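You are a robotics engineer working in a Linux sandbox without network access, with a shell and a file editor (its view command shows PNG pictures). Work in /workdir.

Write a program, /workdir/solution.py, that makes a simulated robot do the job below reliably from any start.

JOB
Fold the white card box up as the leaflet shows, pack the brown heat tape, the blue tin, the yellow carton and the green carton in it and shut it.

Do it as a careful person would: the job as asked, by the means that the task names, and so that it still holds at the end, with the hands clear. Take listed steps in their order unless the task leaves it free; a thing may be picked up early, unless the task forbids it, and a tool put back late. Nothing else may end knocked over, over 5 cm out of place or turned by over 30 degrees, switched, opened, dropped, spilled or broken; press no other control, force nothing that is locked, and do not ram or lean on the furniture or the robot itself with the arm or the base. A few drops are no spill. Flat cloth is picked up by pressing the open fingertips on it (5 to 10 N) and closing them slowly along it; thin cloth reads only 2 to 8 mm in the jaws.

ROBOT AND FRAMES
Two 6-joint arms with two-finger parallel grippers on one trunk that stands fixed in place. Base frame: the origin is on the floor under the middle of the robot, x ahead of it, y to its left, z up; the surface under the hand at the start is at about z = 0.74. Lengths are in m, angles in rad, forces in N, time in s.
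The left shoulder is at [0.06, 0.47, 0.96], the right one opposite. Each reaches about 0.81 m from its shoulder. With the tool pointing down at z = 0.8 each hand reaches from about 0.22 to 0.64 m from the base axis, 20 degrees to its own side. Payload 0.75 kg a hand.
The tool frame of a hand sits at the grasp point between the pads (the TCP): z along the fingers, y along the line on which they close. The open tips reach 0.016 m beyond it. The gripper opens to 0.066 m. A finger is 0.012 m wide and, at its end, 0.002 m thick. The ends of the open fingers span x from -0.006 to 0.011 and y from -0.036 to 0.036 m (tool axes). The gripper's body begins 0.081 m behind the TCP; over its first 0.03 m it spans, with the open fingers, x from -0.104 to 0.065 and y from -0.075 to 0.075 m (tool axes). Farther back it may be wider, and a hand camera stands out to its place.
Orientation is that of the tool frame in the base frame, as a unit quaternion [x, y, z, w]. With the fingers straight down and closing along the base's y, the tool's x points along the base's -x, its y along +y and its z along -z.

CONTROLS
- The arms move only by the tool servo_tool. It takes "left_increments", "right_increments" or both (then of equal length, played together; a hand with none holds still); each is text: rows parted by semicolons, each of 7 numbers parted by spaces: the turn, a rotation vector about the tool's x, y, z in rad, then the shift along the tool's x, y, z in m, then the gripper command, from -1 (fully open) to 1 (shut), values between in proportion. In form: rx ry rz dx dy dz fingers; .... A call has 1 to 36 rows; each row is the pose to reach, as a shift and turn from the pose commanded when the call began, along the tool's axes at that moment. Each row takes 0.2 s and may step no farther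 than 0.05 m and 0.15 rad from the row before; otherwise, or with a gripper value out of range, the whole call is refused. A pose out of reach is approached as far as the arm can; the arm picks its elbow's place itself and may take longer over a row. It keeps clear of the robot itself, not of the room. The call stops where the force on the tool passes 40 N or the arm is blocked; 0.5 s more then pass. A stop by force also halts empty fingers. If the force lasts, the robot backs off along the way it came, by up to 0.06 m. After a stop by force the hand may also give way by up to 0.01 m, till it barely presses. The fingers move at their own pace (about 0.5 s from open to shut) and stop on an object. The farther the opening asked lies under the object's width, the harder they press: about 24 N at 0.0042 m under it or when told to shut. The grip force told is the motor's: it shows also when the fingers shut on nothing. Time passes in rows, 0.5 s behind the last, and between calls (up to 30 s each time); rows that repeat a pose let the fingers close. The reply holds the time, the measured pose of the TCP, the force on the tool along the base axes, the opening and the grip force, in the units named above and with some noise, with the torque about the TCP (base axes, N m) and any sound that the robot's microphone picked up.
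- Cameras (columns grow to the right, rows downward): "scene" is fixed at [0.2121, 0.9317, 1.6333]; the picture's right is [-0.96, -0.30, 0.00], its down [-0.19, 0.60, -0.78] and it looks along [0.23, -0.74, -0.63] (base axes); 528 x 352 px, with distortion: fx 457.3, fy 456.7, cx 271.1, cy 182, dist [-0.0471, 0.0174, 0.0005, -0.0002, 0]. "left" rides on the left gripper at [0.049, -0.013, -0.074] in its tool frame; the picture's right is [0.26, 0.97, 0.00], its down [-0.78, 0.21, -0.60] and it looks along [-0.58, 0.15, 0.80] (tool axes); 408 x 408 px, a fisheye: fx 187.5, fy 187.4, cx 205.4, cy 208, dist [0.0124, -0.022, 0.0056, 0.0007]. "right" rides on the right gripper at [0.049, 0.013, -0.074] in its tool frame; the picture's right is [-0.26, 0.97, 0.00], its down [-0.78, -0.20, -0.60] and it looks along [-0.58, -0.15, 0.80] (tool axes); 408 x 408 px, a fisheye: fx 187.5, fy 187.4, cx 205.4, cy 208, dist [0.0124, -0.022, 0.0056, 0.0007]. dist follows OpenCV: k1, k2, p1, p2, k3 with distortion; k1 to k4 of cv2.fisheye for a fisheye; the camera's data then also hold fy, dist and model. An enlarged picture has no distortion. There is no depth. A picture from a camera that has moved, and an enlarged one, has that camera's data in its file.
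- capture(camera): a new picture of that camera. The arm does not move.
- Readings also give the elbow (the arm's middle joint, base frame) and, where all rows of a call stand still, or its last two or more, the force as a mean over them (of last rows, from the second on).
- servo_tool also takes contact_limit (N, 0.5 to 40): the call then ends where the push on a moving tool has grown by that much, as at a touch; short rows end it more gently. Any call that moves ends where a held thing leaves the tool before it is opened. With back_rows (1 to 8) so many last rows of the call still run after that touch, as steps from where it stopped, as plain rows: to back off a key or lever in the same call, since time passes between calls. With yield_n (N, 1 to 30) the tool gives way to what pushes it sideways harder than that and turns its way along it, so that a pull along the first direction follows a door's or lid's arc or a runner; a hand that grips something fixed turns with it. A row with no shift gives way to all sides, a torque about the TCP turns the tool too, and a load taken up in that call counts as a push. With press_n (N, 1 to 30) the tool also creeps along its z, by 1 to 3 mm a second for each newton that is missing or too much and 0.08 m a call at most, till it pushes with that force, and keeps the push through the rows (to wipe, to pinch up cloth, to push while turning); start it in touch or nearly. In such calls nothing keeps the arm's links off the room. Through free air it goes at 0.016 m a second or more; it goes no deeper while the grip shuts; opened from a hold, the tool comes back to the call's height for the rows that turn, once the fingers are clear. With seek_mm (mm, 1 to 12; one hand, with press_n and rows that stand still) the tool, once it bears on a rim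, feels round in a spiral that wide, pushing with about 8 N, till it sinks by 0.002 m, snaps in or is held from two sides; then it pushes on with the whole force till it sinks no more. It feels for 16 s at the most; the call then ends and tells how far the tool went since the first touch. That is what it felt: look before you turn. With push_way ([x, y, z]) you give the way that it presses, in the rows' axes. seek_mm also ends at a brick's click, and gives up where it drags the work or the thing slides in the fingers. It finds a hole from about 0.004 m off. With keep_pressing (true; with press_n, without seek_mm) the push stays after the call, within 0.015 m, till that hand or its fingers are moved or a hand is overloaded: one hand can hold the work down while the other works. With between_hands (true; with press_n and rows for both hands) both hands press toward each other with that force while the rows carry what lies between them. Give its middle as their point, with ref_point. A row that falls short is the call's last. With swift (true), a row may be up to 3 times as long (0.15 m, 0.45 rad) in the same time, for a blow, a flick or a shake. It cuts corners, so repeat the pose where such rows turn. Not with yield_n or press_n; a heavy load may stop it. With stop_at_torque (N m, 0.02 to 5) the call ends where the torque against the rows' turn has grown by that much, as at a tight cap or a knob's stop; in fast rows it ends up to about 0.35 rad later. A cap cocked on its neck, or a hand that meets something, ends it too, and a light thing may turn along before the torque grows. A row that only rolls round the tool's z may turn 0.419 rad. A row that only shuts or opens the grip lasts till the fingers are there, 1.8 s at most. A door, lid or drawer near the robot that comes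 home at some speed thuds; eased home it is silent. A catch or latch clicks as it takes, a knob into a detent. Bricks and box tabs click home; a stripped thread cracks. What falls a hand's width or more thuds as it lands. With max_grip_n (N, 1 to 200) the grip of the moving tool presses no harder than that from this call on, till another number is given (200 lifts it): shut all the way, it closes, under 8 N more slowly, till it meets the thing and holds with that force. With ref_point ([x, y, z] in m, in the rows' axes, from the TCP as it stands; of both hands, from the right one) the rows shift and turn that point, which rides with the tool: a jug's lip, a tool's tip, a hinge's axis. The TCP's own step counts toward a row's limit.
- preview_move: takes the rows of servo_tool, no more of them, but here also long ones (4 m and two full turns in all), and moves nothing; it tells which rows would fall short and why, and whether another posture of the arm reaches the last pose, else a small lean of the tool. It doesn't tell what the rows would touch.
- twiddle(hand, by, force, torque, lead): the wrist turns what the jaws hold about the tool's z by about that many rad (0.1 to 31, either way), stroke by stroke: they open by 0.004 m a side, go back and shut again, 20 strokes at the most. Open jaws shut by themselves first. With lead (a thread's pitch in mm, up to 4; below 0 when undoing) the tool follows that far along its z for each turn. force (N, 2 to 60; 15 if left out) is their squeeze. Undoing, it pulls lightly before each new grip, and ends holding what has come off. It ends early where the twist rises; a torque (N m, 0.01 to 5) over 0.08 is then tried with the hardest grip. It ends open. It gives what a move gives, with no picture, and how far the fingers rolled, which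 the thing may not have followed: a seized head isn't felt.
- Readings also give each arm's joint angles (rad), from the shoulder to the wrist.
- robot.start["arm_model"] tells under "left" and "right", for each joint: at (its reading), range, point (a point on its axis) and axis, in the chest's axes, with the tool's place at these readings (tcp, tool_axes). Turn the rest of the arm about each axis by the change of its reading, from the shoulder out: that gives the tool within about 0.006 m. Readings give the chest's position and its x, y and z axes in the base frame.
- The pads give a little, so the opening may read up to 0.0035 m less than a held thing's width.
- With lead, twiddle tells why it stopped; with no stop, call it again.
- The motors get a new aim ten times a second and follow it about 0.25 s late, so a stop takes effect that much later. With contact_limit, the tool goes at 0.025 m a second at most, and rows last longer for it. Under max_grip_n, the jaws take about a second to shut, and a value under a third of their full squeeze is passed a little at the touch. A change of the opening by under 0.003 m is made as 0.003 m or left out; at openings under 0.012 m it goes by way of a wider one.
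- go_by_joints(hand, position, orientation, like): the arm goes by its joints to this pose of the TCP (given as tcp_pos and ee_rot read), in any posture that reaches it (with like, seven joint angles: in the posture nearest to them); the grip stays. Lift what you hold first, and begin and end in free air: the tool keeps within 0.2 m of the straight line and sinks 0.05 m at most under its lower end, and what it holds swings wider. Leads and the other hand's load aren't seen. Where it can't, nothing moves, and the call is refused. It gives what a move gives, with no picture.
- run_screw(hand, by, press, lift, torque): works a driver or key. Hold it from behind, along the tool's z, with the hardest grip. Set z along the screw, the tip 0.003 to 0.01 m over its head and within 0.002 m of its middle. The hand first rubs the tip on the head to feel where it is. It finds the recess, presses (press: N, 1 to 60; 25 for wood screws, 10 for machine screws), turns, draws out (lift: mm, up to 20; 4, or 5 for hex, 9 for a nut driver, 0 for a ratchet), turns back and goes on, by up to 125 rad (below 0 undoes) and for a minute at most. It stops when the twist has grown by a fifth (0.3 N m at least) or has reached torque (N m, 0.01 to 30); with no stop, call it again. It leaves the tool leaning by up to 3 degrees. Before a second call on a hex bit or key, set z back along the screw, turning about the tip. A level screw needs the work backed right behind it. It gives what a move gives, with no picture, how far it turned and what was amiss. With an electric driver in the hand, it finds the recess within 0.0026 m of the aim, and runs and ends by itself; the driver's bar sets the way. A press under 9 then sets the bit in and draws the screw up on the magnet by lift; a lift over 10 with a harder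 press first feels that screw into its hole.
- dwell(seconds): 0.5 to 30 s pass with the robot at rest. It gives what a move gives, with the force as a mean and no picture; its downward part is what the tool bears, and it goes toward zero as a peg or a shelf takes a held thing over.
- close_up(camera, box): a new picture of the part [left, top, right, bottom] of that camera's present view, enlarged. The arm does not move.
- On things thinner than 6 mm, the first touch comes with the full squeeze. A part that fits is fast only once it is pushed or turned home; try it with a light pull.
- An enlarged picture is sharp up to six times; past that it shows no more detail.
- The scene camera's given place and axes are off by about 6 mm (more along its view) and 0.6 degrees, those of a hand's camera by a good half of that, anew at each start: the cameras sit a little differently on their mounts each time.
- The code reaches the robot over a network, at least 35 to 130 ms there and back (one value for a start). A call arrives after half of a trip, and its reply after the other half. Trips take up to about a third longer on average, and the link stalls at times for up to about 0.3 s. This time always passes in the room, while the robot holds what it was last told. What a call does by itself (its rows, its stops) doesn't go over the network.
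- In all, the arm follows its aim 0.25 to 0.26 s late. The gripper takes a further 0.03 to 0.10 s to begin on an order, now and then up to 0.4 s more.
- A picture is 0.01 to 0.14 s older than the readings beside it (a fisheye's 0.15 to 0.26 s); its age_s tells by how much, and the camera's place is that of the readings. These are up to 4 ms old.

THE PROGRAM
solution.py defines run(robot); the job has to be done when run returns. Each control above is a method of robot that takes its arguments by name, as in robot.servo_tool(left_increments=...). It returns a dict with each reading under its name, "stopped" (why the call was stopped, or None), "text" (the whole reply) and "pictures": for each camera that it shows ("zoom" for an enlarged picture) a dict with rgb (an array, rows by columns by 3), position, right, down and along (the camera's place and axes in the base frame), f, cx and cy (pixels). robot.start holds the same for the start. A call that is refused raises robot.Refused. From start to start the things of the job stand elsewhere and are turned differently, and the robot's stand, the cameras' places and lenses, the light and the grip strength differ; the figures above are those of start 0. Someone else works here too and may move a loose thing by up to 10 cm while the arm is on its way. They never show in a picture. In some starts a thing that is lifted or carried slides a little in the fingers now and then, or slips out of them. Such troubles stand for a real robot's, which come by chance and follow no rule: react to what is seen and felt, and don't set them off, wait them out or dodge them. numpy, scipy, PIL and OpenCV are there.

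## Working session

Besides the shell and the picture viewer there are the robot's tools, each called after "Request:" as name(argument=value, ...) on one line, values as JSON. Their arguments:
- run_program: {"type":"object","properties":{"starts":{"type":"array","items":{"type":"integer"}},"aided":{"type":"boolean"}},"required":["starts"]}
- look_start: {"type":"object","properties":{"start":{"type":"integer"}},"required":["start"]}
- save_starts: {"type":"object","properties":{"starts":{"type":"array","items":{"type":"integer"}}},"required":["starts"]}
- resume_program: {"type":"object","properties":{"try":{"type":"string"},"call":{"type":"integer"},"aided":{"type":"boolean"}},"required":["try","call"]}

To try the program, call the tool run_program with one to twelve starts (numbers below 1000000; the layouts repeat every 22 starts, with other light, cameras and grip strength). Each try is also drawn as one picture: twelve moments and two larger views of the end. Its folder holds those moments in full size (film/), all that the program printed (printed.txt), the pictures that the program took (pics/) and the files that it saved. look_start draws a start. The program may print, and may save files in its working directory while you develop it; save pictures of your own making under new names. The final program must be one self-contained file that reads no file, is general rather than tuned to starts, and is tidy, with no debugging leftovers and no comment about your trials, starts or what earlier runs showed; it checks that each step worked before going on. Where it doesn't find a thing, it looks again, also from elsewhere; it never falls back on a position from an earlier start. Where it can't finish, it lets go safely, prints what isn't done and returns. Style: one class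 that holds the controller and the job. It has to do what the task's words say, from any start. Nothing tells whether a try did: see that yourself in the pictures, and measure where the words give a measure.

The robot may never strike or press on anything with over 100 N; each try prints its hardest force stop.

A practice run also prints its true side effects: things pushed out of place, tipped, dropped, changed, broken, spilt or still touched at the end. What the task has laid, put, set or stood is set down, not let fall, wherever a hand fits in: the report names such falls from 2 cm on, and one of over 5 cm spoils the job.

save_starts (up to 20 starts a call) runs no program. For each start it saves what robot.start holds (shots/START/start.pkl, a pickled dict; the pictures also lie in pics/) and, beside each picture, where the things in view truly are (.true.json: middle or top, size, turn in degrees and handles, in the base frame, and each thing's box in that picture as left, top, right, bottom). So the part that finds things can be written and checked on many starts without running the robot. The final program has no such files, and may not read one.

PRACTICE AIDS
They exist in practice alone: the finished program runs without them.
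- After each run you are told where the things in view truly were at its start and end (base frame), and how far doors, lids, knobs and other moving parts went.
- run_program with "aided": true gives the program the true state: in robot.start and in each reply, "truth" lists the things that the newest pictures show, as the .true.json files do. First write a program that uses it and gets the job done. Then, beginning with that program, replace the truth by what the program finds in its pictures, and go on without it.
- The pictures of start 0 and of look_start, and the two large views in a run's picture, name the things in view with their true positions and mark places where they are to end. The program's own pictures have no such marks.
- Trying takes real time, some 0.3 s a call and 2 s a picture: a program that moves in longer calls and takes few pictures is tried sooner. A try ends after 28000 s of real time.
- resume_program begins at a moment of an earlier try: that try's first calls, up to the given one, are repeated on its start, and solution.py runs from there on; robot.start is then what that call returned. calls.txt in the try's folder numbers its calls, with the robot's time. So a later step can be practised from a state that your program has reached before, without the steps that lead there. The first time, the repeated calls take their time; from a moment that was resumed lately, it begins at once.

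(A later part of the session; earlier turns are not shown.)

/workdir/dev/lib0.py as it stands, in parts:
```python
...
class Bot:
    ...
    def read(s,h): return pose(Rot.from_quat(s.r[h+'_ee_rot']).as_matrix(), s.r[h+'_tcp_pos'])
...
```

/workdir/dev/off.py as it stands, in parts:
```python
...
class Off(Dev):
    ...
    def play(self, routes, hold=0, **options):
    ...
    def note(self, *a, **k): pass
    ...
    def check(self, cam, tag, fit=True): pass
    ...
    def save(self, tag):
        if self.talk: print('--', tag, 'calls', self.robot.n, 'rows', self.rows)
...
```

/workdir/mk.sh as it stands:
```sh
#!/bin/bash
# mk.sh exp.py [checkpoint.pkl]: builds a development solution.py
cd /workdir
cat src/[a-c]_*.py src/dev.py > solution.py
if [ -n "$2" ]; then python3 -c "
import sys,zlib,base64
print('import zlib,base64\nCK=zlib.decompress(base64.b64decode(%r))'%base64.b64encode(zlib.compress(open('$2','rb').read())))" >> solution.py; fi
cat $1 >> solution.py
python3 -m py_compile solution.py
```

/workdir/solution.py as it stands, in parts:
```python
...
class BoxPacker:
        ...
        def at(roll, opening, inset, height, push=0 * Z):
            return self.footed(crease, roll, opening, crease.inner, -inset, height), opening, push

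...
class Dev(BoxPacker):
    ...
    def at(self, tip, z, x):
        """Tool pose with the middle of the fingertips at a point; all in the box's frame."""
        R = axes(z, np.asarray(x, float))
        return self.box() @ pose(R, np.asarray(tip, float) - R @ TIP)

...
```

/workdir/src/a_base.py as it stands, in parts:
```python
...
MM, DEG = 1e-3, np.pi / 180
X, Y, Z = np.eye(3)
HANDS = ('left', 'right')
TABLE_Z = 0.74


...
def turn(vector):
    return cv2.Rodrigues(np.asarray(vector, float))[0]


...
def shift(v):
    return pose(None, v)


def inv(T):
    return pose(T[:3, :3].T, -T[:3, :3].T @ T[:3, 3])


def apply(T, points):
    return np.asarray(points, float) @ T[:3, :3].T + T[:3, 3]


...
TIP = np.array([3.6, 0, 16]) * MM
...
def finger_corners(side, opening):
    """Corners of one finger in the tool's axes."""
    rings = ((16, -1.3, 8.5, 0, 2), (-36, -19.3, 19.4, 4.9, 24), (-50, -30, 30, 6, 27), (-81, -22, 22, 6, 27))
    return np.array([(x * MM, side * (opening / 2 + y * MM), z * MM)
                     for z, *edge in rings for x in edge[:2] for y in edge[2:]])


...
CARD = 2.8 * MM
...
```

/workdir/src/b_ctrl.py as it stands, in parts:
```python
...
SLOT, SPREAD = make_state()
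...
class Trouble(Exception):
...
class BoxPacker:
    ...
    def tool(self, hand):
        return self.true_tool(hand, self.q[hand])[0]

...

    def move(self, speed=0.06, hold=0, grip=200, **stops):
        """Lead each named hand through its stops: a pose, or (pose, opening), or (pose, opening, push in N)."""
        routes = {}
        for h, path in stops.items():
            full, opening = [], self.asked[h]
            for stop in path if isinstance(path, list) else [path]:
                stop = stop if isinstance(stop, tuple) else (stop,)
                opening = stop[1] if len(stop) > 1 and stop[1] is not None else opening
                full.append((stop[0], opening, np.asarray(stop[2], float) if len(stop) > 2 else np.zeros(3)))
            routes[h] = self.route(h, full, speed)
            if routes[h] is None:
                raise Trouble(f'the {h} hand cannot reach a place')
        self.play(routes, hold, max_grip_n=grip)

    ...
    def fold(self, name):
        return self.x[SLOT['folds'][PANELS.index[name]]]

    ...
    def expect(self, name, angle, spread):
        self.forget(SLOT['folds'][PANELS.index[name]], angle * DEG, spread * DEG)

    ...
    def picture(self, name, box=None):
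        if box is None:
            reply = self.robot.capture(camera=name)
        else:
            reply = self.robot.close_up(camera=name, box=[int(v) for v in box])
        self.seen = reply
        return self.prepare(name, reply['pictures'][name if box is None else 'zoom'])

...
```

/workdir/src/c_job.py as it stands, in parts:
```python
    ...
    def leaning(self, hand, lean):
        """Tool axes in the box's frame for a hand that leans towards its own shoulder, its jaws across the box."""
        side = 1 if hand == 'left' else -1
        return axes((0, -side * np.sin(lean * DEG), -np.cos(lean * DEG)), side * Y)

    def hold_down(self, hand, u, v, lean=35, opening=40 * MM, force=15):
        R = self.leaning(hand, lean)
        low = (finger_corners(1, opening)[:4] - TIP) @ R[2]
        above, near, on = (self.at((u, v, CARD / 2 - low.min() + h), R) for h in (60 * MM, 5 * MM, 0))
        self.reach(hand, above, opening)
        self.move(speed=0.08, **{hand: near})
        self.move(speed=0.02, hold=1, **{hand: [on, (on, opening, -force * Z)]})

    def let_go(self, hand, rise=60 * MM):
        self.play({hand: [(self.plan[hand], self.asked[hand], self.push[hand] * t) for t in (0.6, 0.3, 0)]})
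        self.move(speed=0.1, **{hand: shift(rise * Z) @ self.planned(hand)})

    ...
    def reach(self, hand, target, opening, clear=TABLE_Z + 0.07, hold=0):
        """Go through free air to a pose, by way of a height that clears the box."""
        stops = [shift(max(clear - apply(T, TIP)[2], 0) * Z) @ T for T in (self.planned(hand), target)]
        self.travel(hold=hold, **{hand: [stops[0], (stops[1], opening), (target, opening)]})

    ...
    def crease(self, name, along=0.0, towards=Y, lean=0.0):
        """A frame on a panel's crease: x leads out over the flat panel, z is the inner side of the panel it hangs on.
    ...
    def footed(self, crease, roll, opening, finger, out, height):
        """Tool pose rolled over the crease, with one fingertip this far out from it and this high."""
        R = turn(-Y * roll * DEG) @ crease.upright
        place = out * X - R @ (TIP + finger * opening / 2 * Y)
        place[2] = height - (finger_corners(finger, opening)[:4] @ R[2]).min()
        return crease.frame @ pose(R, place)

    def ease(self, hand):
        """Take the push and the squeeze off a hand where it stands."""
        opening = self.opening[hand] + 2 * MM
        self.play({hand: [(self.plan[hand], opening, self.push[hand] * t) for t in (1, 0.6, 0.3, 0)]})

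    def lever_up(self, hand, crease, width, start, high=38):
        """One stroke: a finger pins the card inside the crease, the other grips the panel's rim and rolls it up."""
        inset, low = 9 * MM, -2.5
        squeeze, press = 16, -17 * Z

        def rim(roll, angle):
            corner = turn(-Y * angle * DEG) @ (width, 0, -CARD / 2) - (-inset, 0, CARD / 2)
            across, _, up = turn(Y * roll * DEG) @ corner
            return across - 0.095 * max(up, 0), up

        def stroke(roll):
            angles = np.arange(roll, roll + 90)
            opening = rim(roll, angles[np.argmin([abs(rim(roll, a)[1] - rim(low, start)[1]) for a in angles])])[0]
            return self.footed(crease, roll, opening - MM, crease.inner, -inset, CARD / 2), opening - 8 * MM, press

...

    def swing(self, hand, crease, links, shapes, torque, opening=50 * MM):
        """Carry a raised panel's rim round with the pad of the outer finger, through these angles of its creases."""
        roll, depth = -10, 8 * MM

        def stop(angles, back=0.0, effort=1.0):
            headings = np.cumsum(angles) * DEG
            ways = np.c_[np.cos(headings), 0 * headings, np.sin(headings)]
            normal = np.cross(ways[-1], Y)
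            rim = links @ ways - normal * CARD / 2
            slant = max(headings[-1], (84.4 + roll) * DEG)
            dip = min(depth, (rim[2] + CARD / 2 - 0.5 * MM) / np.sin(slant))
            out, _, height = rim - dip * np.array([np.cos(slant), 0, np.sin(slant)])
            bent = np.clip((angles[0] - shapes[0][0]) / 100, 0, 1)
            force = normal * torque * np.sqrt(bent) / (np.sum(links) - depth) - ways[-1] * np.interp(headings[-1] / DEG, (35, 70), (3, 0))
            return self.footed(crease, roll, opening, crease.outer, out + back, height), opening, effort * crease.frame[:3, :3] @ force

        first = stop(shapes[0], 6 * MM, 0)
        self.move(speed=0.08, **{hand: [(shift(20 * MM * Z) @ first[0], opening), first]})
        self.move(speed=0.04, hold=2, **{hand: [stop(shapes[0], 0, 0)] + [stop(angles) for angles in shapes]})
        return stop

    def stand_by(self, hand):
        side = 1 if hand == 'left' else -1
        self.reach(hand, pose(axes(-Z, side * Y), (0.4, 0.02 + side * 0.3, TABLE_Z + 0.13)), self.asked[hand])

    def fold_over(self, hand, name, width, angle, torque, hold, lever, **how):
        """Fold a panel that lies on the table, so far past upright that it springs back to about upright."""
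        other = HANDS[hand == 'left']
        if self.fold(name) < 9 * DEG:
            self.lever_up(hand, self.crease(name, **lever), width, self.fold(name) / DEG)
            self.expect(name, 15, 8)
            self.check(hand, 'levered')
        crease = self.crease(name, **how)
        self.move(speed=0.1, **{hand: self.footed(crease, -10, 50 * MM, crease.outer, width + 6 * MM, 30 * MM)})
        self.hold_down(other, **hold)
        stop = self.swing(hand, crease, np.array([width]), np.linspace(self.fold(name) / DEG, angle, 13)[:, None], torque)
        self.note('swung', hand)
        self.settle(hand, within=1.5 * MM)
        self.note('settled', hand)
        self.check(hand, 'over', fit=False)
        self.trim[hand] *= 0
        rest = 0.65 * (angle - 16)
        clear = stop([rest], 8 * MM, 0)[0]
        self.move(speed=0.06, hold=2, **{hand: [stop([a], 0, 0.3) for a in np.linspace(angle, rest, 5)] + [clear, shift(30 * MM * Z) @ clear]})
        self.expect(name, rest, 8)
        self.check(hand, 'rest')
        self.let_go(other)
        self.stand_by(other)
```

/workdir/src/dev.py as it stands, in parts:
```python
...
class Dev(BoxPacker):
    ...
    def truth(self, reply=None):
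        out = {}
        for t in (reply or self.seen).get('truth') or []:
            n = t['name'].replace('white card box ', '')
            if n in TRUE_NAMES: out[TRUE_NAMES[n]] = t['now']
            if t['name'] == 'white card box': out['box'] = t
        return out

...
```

Request:
resume_program(try="011_start7", call=15, aided=true)

```text
start 7: the program ran to its end; ended at 110 s after 41 calls; force stops 0; side effects: none; picture: runs/027_start7/film.png
truly, at the start (base frame, m): white card box middle [0.401, 0.051, 0.741], turned 175.0 degrees; brown heat tape middle [0.572, 0.182, 0.748], turned -19.0 degrees; white card box inside top [0.401, 0.05, 0.743], turned 175.0 degrees; blue tin middle [0.584, 0.081, 0.748], turned -91.0 degrees; yellow carton middle [0.565, -0.011, 0.748], turned -175.0 degrees; green carton middle [0.591, -0.101, 0.748], turned 74.0 degrees; white card box right lid wing middle [0.295, -0.119, 0.741], turned to 0.0 degrees (shut 90.0, open 0.0); white card box lid middle [0.386, -0.124, 0.741], turned to 0.0 degrees (shut 90.0, open 0.0); white card box lid flap middle [0.379, -0.205, 0.741], turned to 0.0 degrees (shut 90.0, open 0.0); white card box right back ear middle [0.293, -0.03, 0.741], turned to 0.0 degrees (shut 90.0, open 0.0); white card box back wall middle [0.393, -0.039, 0.741], turned to -0.0 degrees (shut 90.0, open 0.0); brass thumb nut middle [0.325, -0.313, 0.773], turned -90.0 degrees; white card box right front ear middle [0.309, 0.151, 0.741], turned to 0.0 degrees (shut 90.0, open 0.0); white card box left lid wing middle [0.476, -0.135, 0.741], turned to 0.0 degrees (shut 90.0, open 0.0); white card box wall top middle [0.411, 0.164, 0.741], turned to 0.0 degrees (shut 90.0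, open 0.0); white card box front wall middle [0.409, 0.142, 0.741], turned to -0.0 degrees (shut 90.0, open 0.0)
truly, at the end (base frame, m): white card box middle [0.393, 0.055, 0.741], turned 178.0 degrees; brown heat tape middle [0.572, 0.182, 0.748], turned -19.0 degrees; white card box inside top [0.393, 0.054, 0.743], turned 178.0 degrees; blue tin middle [0.584, 0.081, 0.748], turned -91.0 degrees; yellow carton middle [0.565, -0.011, 0.748], turned -175.0 degrees; green carton middle [0.591, -0.101, 0.748], turned 74.0 degrees; white card box left side middle [0.493, 0.052, 0.746], turned to 12.7 degrees (shut 90.0, open 0.0); white card box left front ear middle [0.496, 0.144, 0.746], turned to 0.0 degrees (shut 90.0, open 0.0); brass thumb nut middle [0.325, -0.313, 0.773], turned -90.0 degrees; white card box front wall middle [0.396, 0.146, 0.742], turned to 0.5 degrees (shut 90.0, open 0.0); white card box wall top middle [0.396, 0.168, 0.742], turned to -0.0 degrees (shut 90.0, open 0.0); white card box inner wall middle [0.397, 0.19, 0.742], turned to -0.0 degrees (shut 90.0, open 0.0); white card box lid flap middle [0.384, -0.202, 0.742], turned to 0.0 degrees (shut 90.0, open 0.0); white card box left back ear middle [0.489, -0.038, 0.746], turned to 0.2 degrees (shut 90.0, open 0.0); white card box back wall middle [0.39, -0.035, 0.742], turned to 0.2 degrees (shut 90.0, open 0.0); foam ring middle [0.367, -0.435, 0.768], turned -90.0 degrees
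truly, parts that move: white card box right lid wing turns from 90 (shut) to 0 (open) degrees: 0 at the start, 0 to 0 on the way, 0 at the end; white card box lid turns from 90 (shut) to 0 (open) degrees: 0 at the start, -0.3 to 0 on the way, -0.2 at the end; white card box lid flap turns from 90 (shut) to 0 (open) degrees: 0 at the start, 0 to 0 on the way, 0 at the end; white card box right back ear turns from 90 (shut) to 0 (open) degrees: 0 at the start, 0 to 0.7 on the way, 0.7 at the end; white card box back wall turns from 90 (shut) to 0 (open) degrees: -0 at the start, -0 to 0.3 on the way, 0.2 at the end; white card box right front ear turns from 90 (shut) to 0 (open) degrees: 0 at the start, 0 to 0.1 on the way, 0.1 at the end; white card box left lid wing turns from 90 (shut) to 0 (open) degrees: 0 at the start, 0 to 0 on the way, -0 at the end; white card box wall top turns from 90 (shut) to 0 (open) degrees: 0 at the start, 0 to 0 on the way, -0 at the end
   #19 squeezed l w 44.5(46.1)/15N miss [-0.7  1.0 -0.6] F [-3.8  3.0 21.4]
   #20 top l w 34.8(42.8)/0N miss [ 2.4  1.9 -4.9] F [-9.7  6.0 24.4]
#23 levered box 400.0 49.4 -5.4 (T [402.0  50.0 742.0] -5 tilt 0) fit 0.95 | side- 2/T1
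   #29 swung l w 50.3/0N miss [ 7.7  7.8 -1.2] F [-7.6  5.2  3.3]
   #30 settled l w 50.3/0N miss [ 1.2 -0.1 -0.1] F [ 1.3 -1.5 -6.3]
#31 over box 400.0 49.4 -5.4 (T [404.0  49.0 741.0] -6 tilt 0) | side- 2/T2
#33 rest box 403.2 49.4 -6.3 (T [404.0  49.0 741.0] -6 tilt 0) fit 0.96 | side- 2/T2
CHECKPOINT side- call 36
   #39 squeezed l w 41.1(46.1)/10N miss [ 0.2  2.9 -1.1] F [ 4.2 -2.4 12.2]
   #40 top l w 35.1(42.8)/0N miss [-4.9  4.4 -3.9] F [-3.1  2.6 14.3]
#43 levered box 399.4 50.7 -5.2 (T [399.0  51.0 742.0] -5 tilt 0) fit 0.97 | side+ 3/T2 | side- 3
   #49 swung l w 50.1/0N miss [-13.8  -5.5  -6.8] F [11.9 -6.1 -4.6]
   #50 settled l w 50.1/0N miss [-0.6  0.6 -0.7] F [ 1.3  0.5 -5.3]
#51 over box 399.4 50.7 -5.2 (T [392.0  55.0 741.0] -2 tilt 0) | side+ 13/T13 | side- 2/T2
#53 rest box 393.0 54.7 -1.8 (T [392.0  55.0 741.0] -2 tilt 0) fit 0.94 | side+ 12/T13 | side- 3/T2
CHECKPOINT side+ call 56
CHECKPOINT end call 56
```

```bash
cd /workdir && python3 - <<'EOF'
s=open('src/c_job.py').read()
a=s.index('    def swing')
s=s[:a]+'''    def pry(self, hand, crease, width, start, torque, high=45, force=8, roll=-10, opening=50 * MM, speed=0.04):
        """Press a fingertip against a lying panel's rim and carry the rim up by friction."""
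        def stop(angle, back, push, lift=0.0):
            way, normal = turn(-Y * angle * DEG)[:, [0, 2]].T
            out, _, height = way * width - normal * CARD / 2
            place = self.footed(crease, roll, opening, crease.outer, out + back, max(height - sunk, -CARD / 2))
            return place, opening, crease.frame[:3, :3] @ (normal * lift - way * push)

        sunk = min(width * np.sin(start * DEG), 6 * MM)
        first = stop(start, 5 * MM, 0)
        self.move(speed=0.08, **{hand: [(shift(20 * MM * Z) @ first[0], opening), shift(4 * MM * Z) @ first[0]]})
        self.move(speed=0.015, hold=1, **{hand: [stop(start, 4 * MM, 0, -2), stop(start, 0, 0, -2), stop(start, 0, force / 2, -2), stop(start, 0, force, -2)]})
        self.note('seated', hand)
        self.move(speed=speed, **{hand: [stop(a, 0, force, torque / width * min((a - start) / 40, 1)) for a in np.linspace(start, high, 8)]})
        self.note('top', hand)
        self.check(hand, 'top', fit=False)
        self.move(speed=0.06, hold=2, **{hand: [stop(high - 10, 0, force / 2), stop(high - 20, 2 * MM, 0), stop(high - 20, 8 * MM, 0)]})

'''+s[a:]
open('src/c_job.py','w').write(s)
EOF
cat > exp/e11.py <<'EOF'
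def job(j):
    if not hasattr(j, 'rested'): j.rested = dict(j.plan); j.x[SLOT['left'][8]] += 0.6 * MM
    j.stand_by('right')
    for name, u, sl in (('side-', .02, 12), ('side+', -.02, 22)):
        c = j.crease(name, along=.05, lean=sl)
        j.reach('left', j.footed(c, -10, .05, c.outer, .043, .03), .05)
        j.hold_down('right', u, -.05, lean=36)
        j.check('left', 'held')
        for k in range(2):
            j.pry('left', j.crease(name, along=.05, lean=sl), 37 * MM, max(j.fold(name) / DEG, 0), .09)
            j.check('left', 'rest')
            if j.fold(name) > 12 * DEG: break
        j.let_go('right'); j.stand_by('right')
EOF
./mk.sh exp/e11.py runs/011_start7/ck_cal.pkl
```

```text
(no output)
```

Request:
resume_program(try="011_start7", call=15, aided=true)

```text
start 7: the program ran to its end; ended at 60 s after 21 calls; force stops 0; side effects: none; picture: runs/028_start7/film.png
truly, at the start (base frame, m): white card box middle [0.401, 0.051, 0.741], turned 175.0 degrees; brown heat tape middle [0.572, 0.182, 0.748], turned -19.0 degrees; white card box inside top [0.401, 0.05, 0.743], turned 175.0 degrees; blue tin middle [0.584, 0.081, 0.748], turned -91.0 degrees; yellow carton middle [0.565, -0.011, 0.748], turned -175.0 degrees; green carton middle [0.591, -0.101, 0.748], turned 74.0 degrees; white card box right lid wing middle [0.295, -0.119, 0.741], turned to 0.0 degrees (shut 90.0, open 0.0); white card box lid middle [0.386, -0.124, 0.741], turned to 0.0 degrees (shut 90.0, open 0.0); white card box lid flap middle [0.379, -0.205, 0.741], turned to 0.0 degrees (shut 90.0, open 0.0); white card box right back ear middle [0.293, -0.03, 0.741], turned to 0.0 degrees (shut 90.0, open 0.0); white card box back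 wall middle [0.393, -0.039, 0.741], turned to -0.0 degrees (shut 90.0, open 0.0); brass thumb nut middle [0.325, -0.313, 0.773], turned -90.0 degrees; white card box right front ear middle [0.309, 0.151, 0.741], turned to 0.0 degrees (shut 90.0, open 0.0); white card box left lid wing middle [0.476, -0.135, 0.741], turned to 0.0 degrees (shut 90.0, open 0.0); white card box wall top middle [0.411, 0.164, 0.741], turned to 0.0 degrees (shut 90.0, open 0.0); white card box front wall middle [0.409, 0.142, 0.741], turned to -0.0 degrees (shut 90.0, open 0.0)
truly, at the end (base frame, m): white card box middle [0.413, 0.045, 0.741], turned 169.0 degrees; brown heat tape middle [0.572, 0.182, 0.748], turned -19.0 degrees; white card box inside top [0.413, 0.044, 0.743], turned 169.0 degrees; blue tin middle [0.584, 0.081, 0.748], turned -91.0 degrees; yellow carton middle [0.565, -0.011, 0.748], turned -175.0 degrees; green carton middle [0.591, -0.101, 0.748], turned 74.0 degrees; white card box right front ear middle [0.333, 0.155, 0.742], turned to -0.0 degrees (shut 90.0, open 0.0); white card box right side middle [0.315, 0.065, 0.742], turned to 1.0 degrees (shut 90.0, open 0.0); brass thumb nut middle [0.325, -0.313, 0.773], turned -90.0 degrees; white card box front wall middle [0.431, 0.134, 0.742], turned to 0.6 degrees (shut 90.0, open 0.0); white card box wall top middle [0.436, 0.156, 0.742], turned to -0.0 degrees (shut 90.0, open 0.0); white card box right back ear middle [0.297, -0.023, 0.742], turned to 0.1 degrees (shut 90.0, open 0.0); white card box inner wall middle [0.44, 0.178, 0.742], turned to -0.0 degrees (shut 90.0, open 0.0); white card box lid flap middle [0.363, -0.207, 0.742], turned to 0.0 degrees (shut 90.0, open 0.0); white card box back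 wall middle [0.396, -0.044, 0.742], turned to 0.2 degrees (shut 90.0, open 0.0); foam ring middle [0.367, -0.435, 0.768], turned -90.0 degrees
truly, parts that move: white card box right lid wing turns from 90 (shut) to 0 (open) degrees: 0 at the start, 0 to 0 on the way, 0 at the end; white card box lid turns from 90 (shut) to 0 (open) degrees: 0 at the start, -0.3 to 0 on the way, -0.2 at the end; white card box lid flap turns from 90 (shut) to 0 (open) degrees: 0 at the start, 0 to 0 on the way, 0 at the end; white card box right back ear turns from 90 (shut) to 0 (open) degrees: 0 at the start, 0 to 0.1 on the way, 0.1 at the end; white card box back wall turns from 90 (shut) to 0 (open) degrees: -0 at the start, -0 to 0.3 on the way, 0.2 at the end; white card box right front ear turns from 90 (shut) to 0 (open) degrees: 0 at the start, 0 to 0 on the way, -0 at the end; white card box left lid wing turns from 90 (shut) to 0 (open) degrees: 0 at the start, 0 to 0 on the way, 0 at the end; white card box wall top turns from 90 (shut) to 0 (open) degrees: 0 at the start, 0 to 0 on the way, -0 at the end
#21 held box 398.9 51.1 -5.0 (T [401.0  51.0 741.0] -5 tilt 0) fit 0.95
   #23 seated l w 51.0/3N miss [10.9  7.9  2.0] F [-10.4   2.5  -2.0]
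   #24 top l w 49.9/0N miss [22.4 14.0 -0.0] F [-0.5  0.1 -5.7]
#25 top box 398.9 51.1 -5.0 (T [408.0  48.0 741.0] -8 tilt 0)
#27 rest box 406.8 47.9 -8.4 (T [408.0  48.0 741.0] -8 tilt 0) fit 0.92
   #29 seated l w 51.2/3N miss [9.1 6.2 1.0] F [-10.6   0.5  -3.3]
   #30 top l w 49.9/0N miss [21.0 14.5 -0.1] F [ 0.4 -0.0 -6.8]
#31 top box 406.8 47.9 -8.4 (T [414.0  45.0 741.0] -11 tilt 0)
#33 rest box 413.2 45.3 -11.4 (T [414.0  45.0 741.0] -11 tilt 0) fit 0.92
^^^^^^^^^^^^^^^^^^^^^^^^^^^
  File "solution.py", line 695, in reach
    self.travel(hold=hold, **{hand: [stops[0], (stops[1], opening), (target, opening)]})
    ~~~~~~~~~~~^^^^^^^^^^^^^^^^^^^^^^^^^^^^^^^^^^^^^^^^^^^^^^^^^^^^^^^^^^^^^^^^^^^^^^^^^
  File "solution.py", line 488, in travel
    raise Trouble(f'the {h} hand cannot reach a place')
<run_path>.Trouble: the left hand cannot reach a place

CHECKPOINT end call 36
```

```bash
cd /workdir && cat > exp/e12.py <<'EOF'
def probe(j, hand, name, width, low=-2.5, squeeze=16, press=17, inset=9, rolls=(2, 6, 12, 20, 30), **how):
    c = j.crease(name, **how); inset *= MM; start = max(j.fold(name) / DEG, 0); P = -press * Z
    print(name, how, 'low', low, 'sq', squeeze, 'press', press, 'start %.1f' % start)
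    opening = width + inset; outside = width
    def state(tag):
        j.picture(hand); t = j.truth()
        T = inv(c.frame) @ j.tool(hand); w = j.opening[hand]
        tips = [apply(T, finger_corners(f, w)[:4]) for f in (c.inner, c.outer)]
        mid = [apply(T, TIP + f * w / 2 * Y) for f in (c.inner, c.outer)]
        zi, zo = (p[:, 2].min() * 1000 + 1.4 for p in tips)
        print('   %s in(%.1f z%.1f) out(%.1f z%.1f) rim z%.1f th %s w %.1f %.0fN' % (tag, mid[0][0] * 1000, zi, mid[1][0] * 1000, zo, width * 1000 * np.sin(t.get(name, 0) * DEG), t.get(name), w * 1000, j.reply[hand + '_grip_force']))
        return t
    j.reach(hand, j.footed(c, -7, opening, c.outer, outside + 4 * MM, 15 * MM), opening)
    j.move(speed=0.02, hold=1, **{hand: [j.footed(c, -7, opening, c.outer, outside + 4 * MM, -CARD / 2), j.footed(c, -6, opening, c.outer, outside - MM, -CARD / 2),
        (j.footed(c, low, opening, c.inner, -inset - MM, CARD / 2), opening, P)]})
    state('down')
    j.play({hand: [(j.plan[hand], opening - 8 * MM, P)]}, hold=3, max_grip_n=squeeze)
    state('sq')
    try:
        for r in rolls:
            w = opening * (1 - 0.07 * (r / 38) ** 2)
            j.move(speed=0.05, grip=squeeze, hold=1, **{hand: (j.footed(c, r, w - MM, c.inner, -inset, CARD / 2), w - 9 * MM, P)})
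            state(r)
    except Stopped as e: print('   stopped', str(e)[:40])
    wide = width + inset + 8 * MM
    j.ease(hand)
    j.move(speed=0.1, hold=2, **{hand: [(j.footed(c, r - 5, wide, c.inner, -inset - 2 * MM, 4 * MM), wide), j.footed(c, 0, wide, c.inner, -inset - 2 * MM, 25 * MM)]})
    j.check(hand, 'rest')
def job(j):
    if not hasattr(j, 'rested'): j.rested = dict(j.plan); j.x[SLOT['left'][8]] += 0.6 * MM
    j.stand_by('right')
    probe(j, 'left', 'side-', .037, along=.04, lean=3)
    probe(j, 'left', 'side+', .037, along=.04, lean=16, low=-4)
    j.stand_by('left')
    j.reach('right', j.at((0, -.17, .07), j.leaning('right', 0)), .05, hold=2); j.check('right', 'look')
    probe(j, 'right', 'wing-', .0293, along=0.0, towards=-Y, lean=3, low=-4)
    probe(j, 'right', 'wing+', .0293, along=0.0, towards=-Y, lean=16, low=-4, squeeze=10)
EOF
./mk.sh exp/e12.py runs/011_start7/ck_cal.pkl
```

```text
(no output)
```

Request:
resume_program(try="011_start7", call=15, aided=true)

```text
start 7: the program ran to its end; ended at 125 s after 74 calls; force stops 0; side effects: spares box lid is still touched; picture: runs/029_start7/film.png
truly, at the start (base frame, m): white card box middle [0.401, 0.051, 0.741], turned 175.0 degrees; brown heat tape middle [0.572, 0.182, 0.748], turned -19.0 degrees; white card box inside top [0.401, 0.05, 0.743], turned 175.0 degrees; blue tin middle [0.584, 0.081, 0.748], turned -91.0 degrees; yellow carton middle [0.565, -0.011, 0.748], turned -175.0 degrees; green carton middle [0.591, -0.101, 0.748], turned 74.0 degrees; white card box right lid wing middle [0.295, -0.119, 0.741], turned to 0.0 degrees (shut 90.0, open 0.0); white card box lid middle [0.386, -0.124, 0.741], turned to 0.0 degrees (shut 90.0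, open 0.0); white card box lid flap middle [0.379, -0.205, 0.741], turned to 0.0 degrees (shut 90.0, open 0.0); white card box right back ear middle [0.293, -0.03, 0.741], turned to 0.0 degrees (shut 90.0, open 0.0); white card box back wall middle [0.393, -0.039, 0.741], turned to -0.0 degrees (shut 90.0, open 0.0); brass thumb nut middle [0.325, -0.313, 0.773], turned -90.0 degrees; white card box right front ear middle [0.309, 0.151, 0.741], turned to 0.0 degrees (shut 90.0, open 0.0); white card box left lid wing middle [0.476, -0.135, 0.741], turned to 0.0 degrees (shut 90.0, open 0.0); white card box wall top middle [0.411, 0.164, 0.741], turned to 0.0 degrees (shut 90.0, open 0.0); white card box front wall middle [0.409, 0.142, 0.741], turned to -0.0 degrees (shut 90.0, open 0.0)
truly, at the end (base frame, m): white card box middle [0.396, 0.048, 0.742], turned 176.0 degrees; brown heat tape middle [0.572, 0.182, 0.748], turned -19.0 degrees; blue tin middle [0.584, 0.081, 0.748], turned -91.0 degrees; yellow carton middle [0.565, -0.011, 0.748], turned -175.0 degrees; green carton middle [0.591, -0.101, 0.748], turned 74.0 degrees; white card box left lid wing middle [0.475, -0.137, 0.742], turned to 0.2 degrees (shut 90.0, open 0.0); white card box lid middle [0.384, -0.128, 0.741], turned to 0.0 degrees (shut 90.0, open 0.0); white card box left back ear middle [0.49, -0.049, 0.742], turned to 0.0 degrees (shut 90.0, open 0.0); white card box lid flap middle [0.378, -0.209, 0.742], turned to 0.4 degrees (shut 90.0, open 0.0); white card box back wall middle [0.39, -0.042, 0.742], turned to -0.1 degrees (shut 90.0, open 0.0); folded pink t-shirt middle [0.451, 0.394, 0.771], turned -89.0 degrees; folded grey t-shirt middle [0.448, 0.397, 0.75], turned -91.0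 degrees; white card box right lid wing middle [0.293, -0.124, 0.745], turned to 13.0 degrees (shut 90.0, open 0.0); white card box left side middle [0.497, 0.041, 0.742], turned to 0.1 degrees (shut 90.0, open 0.0); white card box inner wall middle [0.406, 0.183, 0.742], turned to -0.0 degrees (shut 90.0, open 0.0); white card box right back ear middle [0.29, -0.035, 0.743], turned to 0.0 degrees (shut 90.0, open 0.0)
truly, parts that move: white card box right lid wing turns from 90 (shut) to 0 (open) degrees: 0 at the start, 0 to 36.6 on the way, 13 at the end; white card box lid turns from 90 (shut) to 0 (open) degrees: 0 at the start, -0.1 to 0.2 on the way, 0 at the end; white card box lid flap turns from 90 (shut) to 0 (open) degrees: 0 at the start, 0 to 0.4 on the way, 0.4 at the end; white card box right back ear turns from 90 (shut) to 0 (open) degrees: 0 at the start, 0 to 0 on the way, 0 at the end; white card box back wall turns from 90 (shut) to 0 (open) degrees: -0 at the start, -0.2 to 0.1 on the way, -0.1 at the end; white card box right front ear turns from 90 (shut) to 0 (open) degrees: 0 at the start, 0 to 0 on the way, 0 at the end; white card box left lid wing turns from 90 (shut) to 0 (open) degrees: 0 at the start, 0 to 11.8 on the way, 0.2 at the end; white card box wall top turns from 90 (shut) to 0 (open) degrees: 0 at the start, 0 to 0 on the way, -0 at the end
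.2 49.6 -5.5 (T [402.0  50.0 741.0] -5 tilt 0) fit 0.95 | side- 4/T3
side+ {'along': 0.04, 'lean': 16} low -4 sq 16 press 17 start 0.1
   down in(-11.0 z1.5) out(34.2 z-1.7) rim z-0.0 th -0.0 w 45.3 0N
   sq in(-7.7 z1.1) out(32.7 z-1.5) rim z0.1 th 0.1 w 40.4 8N
   2 in(-7.9 z1.3) out(32.1 z2.4) rim z3.6 th 5.6 w 40.0 9N
   6 in(-8.5 z1.1) out(31.3 z5.0) rim z6.2 th 9.7 w 39.9 8N
   12 in(-9.5 z1.2) out(26.3 z8.2) rim z0.0 th 0.0 w 36.4 0N
   20 in(-10.0 z1.4) out(24.4 z13.4) rim z0.0 th 0.0 w 36.2 0N
   30 in(-11.0 z1.4) out(20.7 z19.5) rim z0.0 th 0.0 w 36.0 0N
#52 rest box 395.3 48.8 -4.0 (T [395.0  49.0 741.0] -4 tilt 0) fit 0.97 | side- 4
#55 look box 394.7 48.1 -3.8 (T [395.0  49.0 741.0] -4 tilt 0) fit 0.87 | side- 4
wing- {'along': 0.0, 'towards': array([-0.0, -1.0, -0.0]), 'lean': 3} low -4 sq 16 press 17 start 0.0
   down in(-9.3 z1.7) out(28.4 z-1.1) rim z0.1 th 0.1 w 37.8 0N
   sq in(-8.9 z1.6) out(27.6 z-0.9) rim z0.1 th 0.2 w 36.6 16N
   2 in(-8.9 z1.9) out(27.4 z3.1) rim z3.8 th 7.5 w 36.3 14N
   6 in(-8.7 z1.7) out(27.3 z5.5) rim z6.1 th 12.1 w 36.2 13N
   12 in(-8.4 z1.6) out(26.4 z8.9) rim z9.2 th 18.2 w 35.5 16N
   20 in(-8.5 z1.4) out(24.6 z13.2) rim z13.6 th 27.6 w 34.9 14N
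   30 in(-6.0 z1.7) out(22.1 z17.6) rim z17.5 th 36.6 w 31.9 11N
#73 rest box 395.7 47.7 -3.0 (T [397.0  49.0 742.0] -3 tilt 0) fit 0.89 | side- 2/T3 | wing- 13/T13
wing+ {'along': 0.0, 'towards': array([-0.0, -1.0, -0.0]), 'lean': 16} low -4 sq 10 press 17 start 0.0
   down in(-9.7 z2.3) out(27.2 z-0.1) rim z0.1 th 0.1 w 37.0 0N
   sq in(-9.9 z2.3) out(26.7 z0.1) rim z0.2 th 0.4 w 36.7 9N
   2 in(-10.4 z2.1) out(26.0 z3.3) rim z3.5 th 6.8 w 36.4 8N
   6 in(-10.8 z2.1) out(25.3 z5.9) rim z6.0 th 11.8 w 36.2 9N
   12 in(-11.2 z2.0) out(17.3 z7.7) rim z0.1 th 0.2 w 29.0 0N
   20 in(-11.5 z2.1) out(15.7 z11.8) rim z0.1 th 0.2 w 28.6 0N
   30 in(-12.6 z1.8) out(12.7 z16.9) rim z0.1 th 0.2 w 29.0 0N
  #89 right hand out of reach, approached as far as the arm can: row 1 (row 1: the arm can't take that pose from this posture; short by 0.0 m and 0.052 rad)
d)
    ~~~~~~^^^^^^
  File "solution.py", line 720, in ease
    self.play({hand: [(self.plan[hand], opening, self.push[hand] * t) for t in (1, 0.6, 0.3, 0)]})
    ~~~~~~~~~^^^^^^^^^^^^^^^^^^^^^^^^^^^^^^^^^^^^^^^^^^^^^^^^^^^^^^^^^^^^^^^^^^^^^^^^^^^^^^^^^^^^^
  File "solution.py", line 458, in play
    raise Stopped(self.reply['stopped'] or 'a move fell short')
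<run_path>.Stopped: a move fell short

CHECKPOINT end call 89
```

```bash
cd /workdir && head -10 runs/029_start7/printed.txt
```

```text
side- {'along': 0.04, 'lean': 3} low -2.5 sq 16 press 17 start 0.1
   down in(-9.2 z2.1) out(36.8 z-0.1) rim z0.1 th 0.1 w 46.0 0N
   sq in(-8.7 z2.1) out(35.7 z0.2) rim z0.3 th 0.4 w 44.5 15N
   2 in(-9.0 z2.2) out(35.4 z3.6) rim z3.5 th 5.4 w 44.5 14N
   6 in(-9.1 z1.8) out(34.9 z6.4) rim z6.6 th 10.2 w 44.2 14N
   12 in(-9.1 z1.4) out(33.7 z10.8) rim z10.8 th 17.0 w 43.8 16N
   20 in(-8.7 z1.3) out(24.6 z13.4) rim z2.0 th 3.1 w 35.2 0N
   30 in(-8.8 z0.9) out(21.7 z18.3) rim z2.0 th 3.1 w 34.7 0N
#34 rest box 400.2 49.6 -5.5 (T [402.0  50.0 741.0] -5 tilt 0) fit 0.95 | side- 4/T3
side+ {'along': 0.04, 'lean': 16} low -4 sq 16 press 17 start 0.1
```

```bash
cd /workdir && python3 - <<'EOF'
s=open('src/c_job.py').read()
a=s.index('    def pry'); b=s.index('    def swing'); s=s[:a]+s[b:]
s=s.replace("start, high=38):","start, high=33):").replace("inset, low = 9 * MM, -2.5\n        squeeze, press = 16, -17 * Z","inset, low = 9 * MM, -3.3\n        squeeze, press = 19, -20 * Z")
s=s.replace("opening - 8 * MM, press","opening - 10 * MM, press")
s=s.replace("""        if self.fold(name) < 9 * DEG:
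            self.lever_up(hand, self.crease(name, **lever), width, self.fold(name) / DEG)
            self.expect(name, 15, 8)
            self.check(hand, 'levered')
""","""        for _ in range(5):
            if self.fold(name) > 8 * DEG:
                break
            self.lever_up(hand, self.crease(name, **lever), width, max(self.fold(name) / DEG, 0))
            self.expect(name, 12, 8)
            self.check(hand, 'levered')
""")
s=s.replace("self.move(speed=0.04, hold=2, **{hand: [stop(shapes[0], 0, 0)] + [stop(angles) for angles in shapes]})","self.move(speed=0.04, hold=2, braced=True, **{hand: [stop(shapes[0], 0, 0)] + [stop(angles) for angles in shapes]})")
s=s.replace("self.move(speed=0.06, hold=2, **{hand: [stop([a], 0, 0.3)","self.move(speed=0.06, hold=2, braced=True, **{hand: [stop([a], 0, 0.3)")
open('src/c_job.py','w').write(s)
s=open('src/b_ctrl.py').read()
s=s.replace('''    def move(self, speed=0.06, hold=0, grip=200, **stops):
        """Lead each named hand through its stops: a pose, or (pose, opening), or (pose, opening, push in N)."""''','''    def move(self, speed=0.06, hold=0, grip=200, braced=False, **stops):
        """Lead each named hand through its stops: a pose, or (pose, opening), or (pose, opening, push in N).

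        With braced, the other hand, which holds the box down, leans against the sideways part of the push."""''')
s=s.replace('''                raise Trouble(f'the {h} hand cannot reach a place')
        self.play(routes, hold, max_grip_n=grip)''','''                raise Trouble(f'the {h} hand cannot reach a place')
        if braced:
            other = OTHER[h]
            routes[other] = [(self.plan[other], self.asked[other], np.r_[-0.6 * push[:2], self.push[other][2]])
                             for _, _, push in routes[h]]
        self.play(routes, hold, max_grip_n=grip)''')
open('src/b_ctrl.py','w').write(s)
s=open('src/a_base.py').read()
s=s.replace("HANDS = ('left', 'right')\n","HANDS = ('left', 'right')\nOTHER = {'left': 'right', 'right': 'left'}\n")
open('src/a_base.py','w').write(s)
EOF
cat > exp/e10.py <<'EOF'
def job(j):
    if not hasattr(j, 'rested'): j.rested = dict(j.plan); j.x[SLOT['left'][8]] += 0.6 * MM
    j.stand_by('right')
    for name, u, ll, sl in (('side-', .015, 5, 14), ('side+', -.015, 14, 22)):
        j.fold_over('left', name, 37 * MM, 135, 0.13, hold=dict(u=u, v=-.045, lean=36, force=17, opening=.05), lever=dict(along=.04, lean=ll), along=.045, lean=sl)
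        j.save(name)
EOF
./mk.sh exp/e10.py runs/011_start7/ck_cal.pkl
```

```text
(no output)
```

Request:
resume_program(try="011_start7", call=15, aided=true)

```text
start 7: the program ran to its end; ended at 38 s after 4 calls; force stops 1, the hardest at 40 N; side effects: none; picture: runs/030_start7/film.png
truly, at the start (base frame, m): white card box middle [0.401, 0.051, 0.741], turned 175.0 degrees; brown heat tape middle [0.572, 0.182, 0.748], turned -19.0 degrees; white card box inside top [0.401, 0.05, 0.743], turned 175.0 degrees; blue tin middle [0.584, 0.081, 0.748], turned -91.0 degrees; yellow carton middle [0.565, -0.011, 0.748], turned -175.0 degrees; green carton middle [0.591, -0.101, 0.748], turned 74.0 degrees; white card box right lid wing middle [0.295, -0.119, 0.741], turned to 0.0 degrees (shut 90.0, open 0.0); white card box lid middle [0.386, -0.124, 0.741], turned to 0.0 degrees (shut 90.0, open 0.0); white card box lid flap middle [0.379, -0.205, 0.741], turned to 0.0 degrees (shut 90.0, open 0.0); white card box right back ear middle [0.293, -0.03, 0.741], turned to 0.0 degrees (shut 90.0, open 0.0); white card box back wall middle [0.393, -0.039, 0.741], turned to -0.0 degrees (shut 90.0, open 0.0); brass thumb nut middle [0.325, -0.313, 0.773], turned -90.0 degrees; white card box right front ear middle [0.309, 0.151, 0.741], turned to 0.0 degrees (shut 90.0, open 0.0); white card box left lid wing middle [0.476, -0.135, 0.741], turned to 0.0 degrees (shut 90.0, open 0.0); white card box wall top middle [0.411, 0.164, 0.741], turned to 0.0 degrees (shut 90.0, open 0.0); white card box front wall middle [0.409, 0.142, 0.741], turned to -0.0 degrees (shut 90.0, open 0.0)
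truly, at the end (base frame, m): white card box middle [0.405, 0.05, 0.742], turned 175.0 degrees; brown heat tape middle [0.572, 0.182, 0.748], turned -19.0 degrees; white card box inside top [0.405, 0.048, 0.743], turned 175.0 degrees; blue tin middle [0.584, 0.081, 0.748], turned -91.0 degrees; yellow carton middle [0.565, -0.011, 0.748], turned -175.0 degrees; green carton middle [0.591, -0.101, 0.748], turned 74.0 degrees; white card box right side middle [0.305, 0.059, 0.742], turned to 0.7 degrees (shut 90.0, open 0.0); white card box right front ear middle [0.314, 0.15, 0.742], turned to 0.0 degrees (shut 90.0, open 0.0); white card box front wall middle [0.413, 0.14, 0.742], turned to 0.3 degrees (shut 90.0, open 0.0); white card box wall top middle [0.415, 0.162, 0.742], turned to -0.0 degrees (shut 90.0, open 0.0); brass thumb nut middle [0.325, -0.313, 0.773], turned -90.0 degrees; white card box right back ear middle [0.297, -0.031, 0.742], turned to 0.1 degrees (shut 90.0, open 0.0); white card box inner wall middle [0.417, 0.184, 0.742], turned to -0.0 degrees (shut 90.0, open 0.0); white card box lid flap middle [0.382, -0.207, 0.741], turned to 0.0 degrees (shut 90.0, open 0.0); white card box back wall middle [0.397, -0.041, 0.742], turned to -0.0 degrees (shut 90.0, open 0.0); foam ring middle [0.367, -0.435, 0.768], turned -90.0 degrees
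truly, parts that move: white card box right lid wing turns from 90 (shut) to 0 (open) degrees: 0 at the start, 0 to 0 on the way, 0 at the end; white card box lid turns from 90 (shut) to 0 (open) degrees: 0 at the start, 0 to 0 on the way, 0 at the end; white card box lid flap turns from 90 (shut) to 0 (open) degrees: 0 at the start, 0 to 0 on the way, 0 at the end; white card box right back ear turns from 90 (shut) to 0 (open) degrees: 0 at the start, 0 to 0.1 on the way, 0.1 at the end; white card box back wall turns from 90 (shut) to 0 (open) degrees: -0 at the start, -0 to -0 on the way, -0 at the end; white card box right front ear turns from 90 (shut) to 0 (open) degrees: 0 at the start, 0 to 0 on the way, 0 at the end; white card box left lid wing turns from 90 (shut) to 0 (open) degrees: 0 at the start, 0 to 0 on the way, 0 at the end; white card box wall top turns from 90 (shut) to 0 (open) degrees: 0 at the start, 0 to 0 on the way, -0 at the end
ax_grip_n=squeeze)
    ~~~~~~~~~^^^^^^^^^^^^^^^^^^^^^^^^^^^^^^^^^^^^^^^^^^^^^^^^^^^^^^^^^^^^^^^^^^^^^^^^^^^^^^^^^^^
  File "solution.py", line 465, in play
    raise Stopped(self.reply['stopped'] or 'a move fell short')
<run_path>.Stopped: stopped in row 1 (left hand): the force on the tool passed its limit at 40 N (the readings are from after the stop); the commanded pose is now the measured one

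CHECKPOINT end call 19
```

```bash
cd /workdir && sed -i 's/squeeze, press = 19, -20 \* Z/squeeze, press = 16, -16 * Z/; s/opening - 10 \* MM, press/opening - 8 * MM, press/g' src/c_job.py && ./mk.sh exp/e10.py runs/011_start7/ck_cal.pkl
```

```text
(no output)
```

Request:
resume_program(try="011_start7", call=15, aided=true)

```text
start 7: the program ran to its end; ended at 122 s after 49 calls; force stops 0; side effects: none; picture: runs/031_start7/film.png
truly, at the start (base frame, m): white card box middle [0.401, 0.051, 0.741], turned 175.0 degrees; brown heat tape middle [0.572, 0.182, 0.748], turned -19.0 degrees; white card box inside top [0.401, 0.05, 0.743], turned 175.0 degrees; blue tin middle [0.584, 0.081, 0.748], turned -91.0 degrees; yellow carton middle [0.565, -0.011, 0.748], turned -175.0 degrees; green carton middle [0.591, -0.101, 0.748], turned 74.0 degrees; white card box right lid wing middle [0.295, -0.119, 0.741], turned to 0.0 degrees (shut 90.0, open 0.0); white card box lid middle [0.386, -0.124, 0.741], turned to 0.0 degrees (shut 90.0, open 0.0); white card box lid flap middle [0.379, -0.205, 0.741], turned to 0.0 degrees (shut 90.0, open 0.0); white card box right back ear middle [0.293, -0.03, 0.741], turned to 0.0 degrees (shut 90.0, open 0.0); white card box back wall middle [0.393, -0.039, 0.741], turned to -0.0 degrees (shut 90.0, open 0.0); brass thumb nut middle [0.325, -0.313, 0.773], turned -90.0 degrees; white card box right front ear middle [0.309, 0.151, 0.741], turned to 0.0 degrees (shut 90.0, open 0.0); white card box left lid wing middle [0.476, -0.135, 0.741], turned to 0.0 degrees (shut 90.0, open 0.0); white card box wall top middle [0.411, 0.164, 0.741], turned to 0.0 degrees (shut 90.0, open 0.0);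 white card box front wall middle [0.409, 0.142, 0.741], turned to -0.0 degrees (shut 90.0, open 0.0)
truly, at the end (base frame, m): white card box middle [0.391, 0.05, 0.741], turned 178.0 degrees; brown heat tape middle [0.572, 0.182, 0.748], turned -19.0 degrees; white card box inside top [0.39, 0.049, 0.743], turned 178.0 degrees; blue tin middle [0.584, 0.081, 0.748], turned -91.0 degrees; yellow carton middle [0.565, -0.011, 0.748], turned -175.0 degrees; green carton middle [0.591, -0.101, 0.748], turned 74.0 degrees; white card box left front ear middle [0.48, 0.14, 0.76], turned to -0.3 degrees (shut 90.0, open 0.0); white card box left side middle [0.477, 0.048, 0.76], turned to 73.4 degrees (shut 90.0, open 0.0); white card box front wall middle [0.393, 0.141, 0.742], turned to 0.2 degrees (shut 90.0, open 0.0); brass thumb nut middle [0.325, -0.313, 0.773], turned -90.0 degrees; white card box wall top middle [0.394, 0.163, 0.742], turned to -0.0 degrees (shut 90.0, open 0.0); white card box inner wall middle [0.394, 0.185, 0.742], turned to -0.0 degrees (shut 90.0, open 0.0); white card box lid flap middle [0.383, -0.207, 0.742], turned to 0.0 degrees (shut 90.0, open 0.0); white card box left back ear middle [0.475, -0.042, 0.759], turned to -0.3 degrees (shut 90.0, open 0.0); white card box back wall middle [0.388, -0.04, 0.742], turned to 0.0 degrees (shut 90.0, open 0.0); white card box right front ear middle [0.306, 0.144, 0.759], turned to -0.2 degrees (shut 90.0, open 0.0)
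truly, parts that move: white card box right lid wing turns from 90 (shut) to 0 (open) degrees: 0 at the start, 0 to 0 on the way, 0 at the end; white card box lid turns from 90 (shut) to 0 (open) degrees: 0 at the start, -0.2 to 0 on the way, -0 at the end; white card box lid flap turns from 90 (shut) to 0 (open) degrees: 0 at the start, 0 to 0 on the way, 0 at the end; white card box right back ear turns from 90 (shut) to 0 (open) degrees: 0 at the start, -0.2 to 0 on the way, -0.2 at the end; white card box back wall turns from 90 (shut) to 0 (open) degrees: -0 at the start, -0 to 0.2 on the way, 0 at the end; white card box right front ear turns from 90 (shut) to 0 (open) degrees: 0 at the start, -0.2 to 0 on the way, -0.2 at the end; white card box left lid wing turns from 90 (shut) to 0 (open) degrees: 0 at the start, 0 to 0 on the way, -0 at the end; white card box wall top turns from 90 (shut) to 0 (open) degrees: 0 at the start, 0 to 0 on the way, -0 at the end
   #19 squeezed l w 44.5(46.1)/15N miss [-0.5  1.0 -0.4] F [-3.3  2.3 20.0]
   #20 top l w 39.8(43.4)/11N miss [-1.3  1.7 -3.5] F [-11.6   6.4  24.8]
#23 levered box 403.0 49.0 -5.2 (T [404.0  49.0 741.0] -5 tilt 0) fit 0.95 | side- 14/T14
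   #29 swung l w 50.3/1N miss [ 1.5 -0.4  0.6] F [-10.5   3.2   5.2]
   #30 settled l w 50.1/1N miss [1.1 0.1 0.6] F [ 3.5 -9.6 -2.9]
#31 over box 403.0 49.0 -5.2 (T [404.0  48.0 741.0] -5 tilt 0) | side- 133/T133
#33 rest box 403.3 48.1 -5.1 (T [404.0  48.0 741.0] -5 tilt 0) fit 0.84 | side- 72/T72
CHECKPOINT side- call 36
   #39 squeezed l w 42.0(46.1)/12N miss [ 0.2  2.0 -1.4] F [ 2.7 -1.2 10.8]
   #40 top l w 35.4(43.2)/0N miss [-4.5  4.2 -3.6] F [ 4.8 -4.5 10.6]
#43 levered box 398.5 49.5 -3.8 (T [398.0  50.0 742.0] -4 tilt 0) fit 0.98 | side- 72
   #46 squeezed l w 40.2(46.0)/6N miss [ 0.2  2.3 -1.0] F [12.7 -8.8 11.4]
   #47 top l w 36.6(43.1)/4N miss [-2.9  5.0 -3.4] F [ 5.7 -3.2 10.5]
#50 levered box 392.4 49.8 -2.1 (T [392.0  50.0 741.0] -2 tilt 0) fit 0.97 | side+ 12/T12 | side- 72
   #56 swung l w 50.8/2N miss [-3.2  0.4  0.1] F [13.0 -5.2 -2.2]
   #58 settled l w 50.5/0N miss [-0.4 -0.6 -0.1] F [-0.1  1.8 -2.3]
#59 over box 392.4 49.8 -2.1 (T [391.0  50.0 741.0] -2 tilt 0) | side+ 130/T130 | side- 72/T72
#61 rest box 391.6 50.0 -1.6 (T [391.0  50.0 741.0] -2 tilt 0) fit 0.76 | side+ 73/T74 | side- 71/T72
CHECKPOINT side+ call 64
CHECKPOINT end call 64
```

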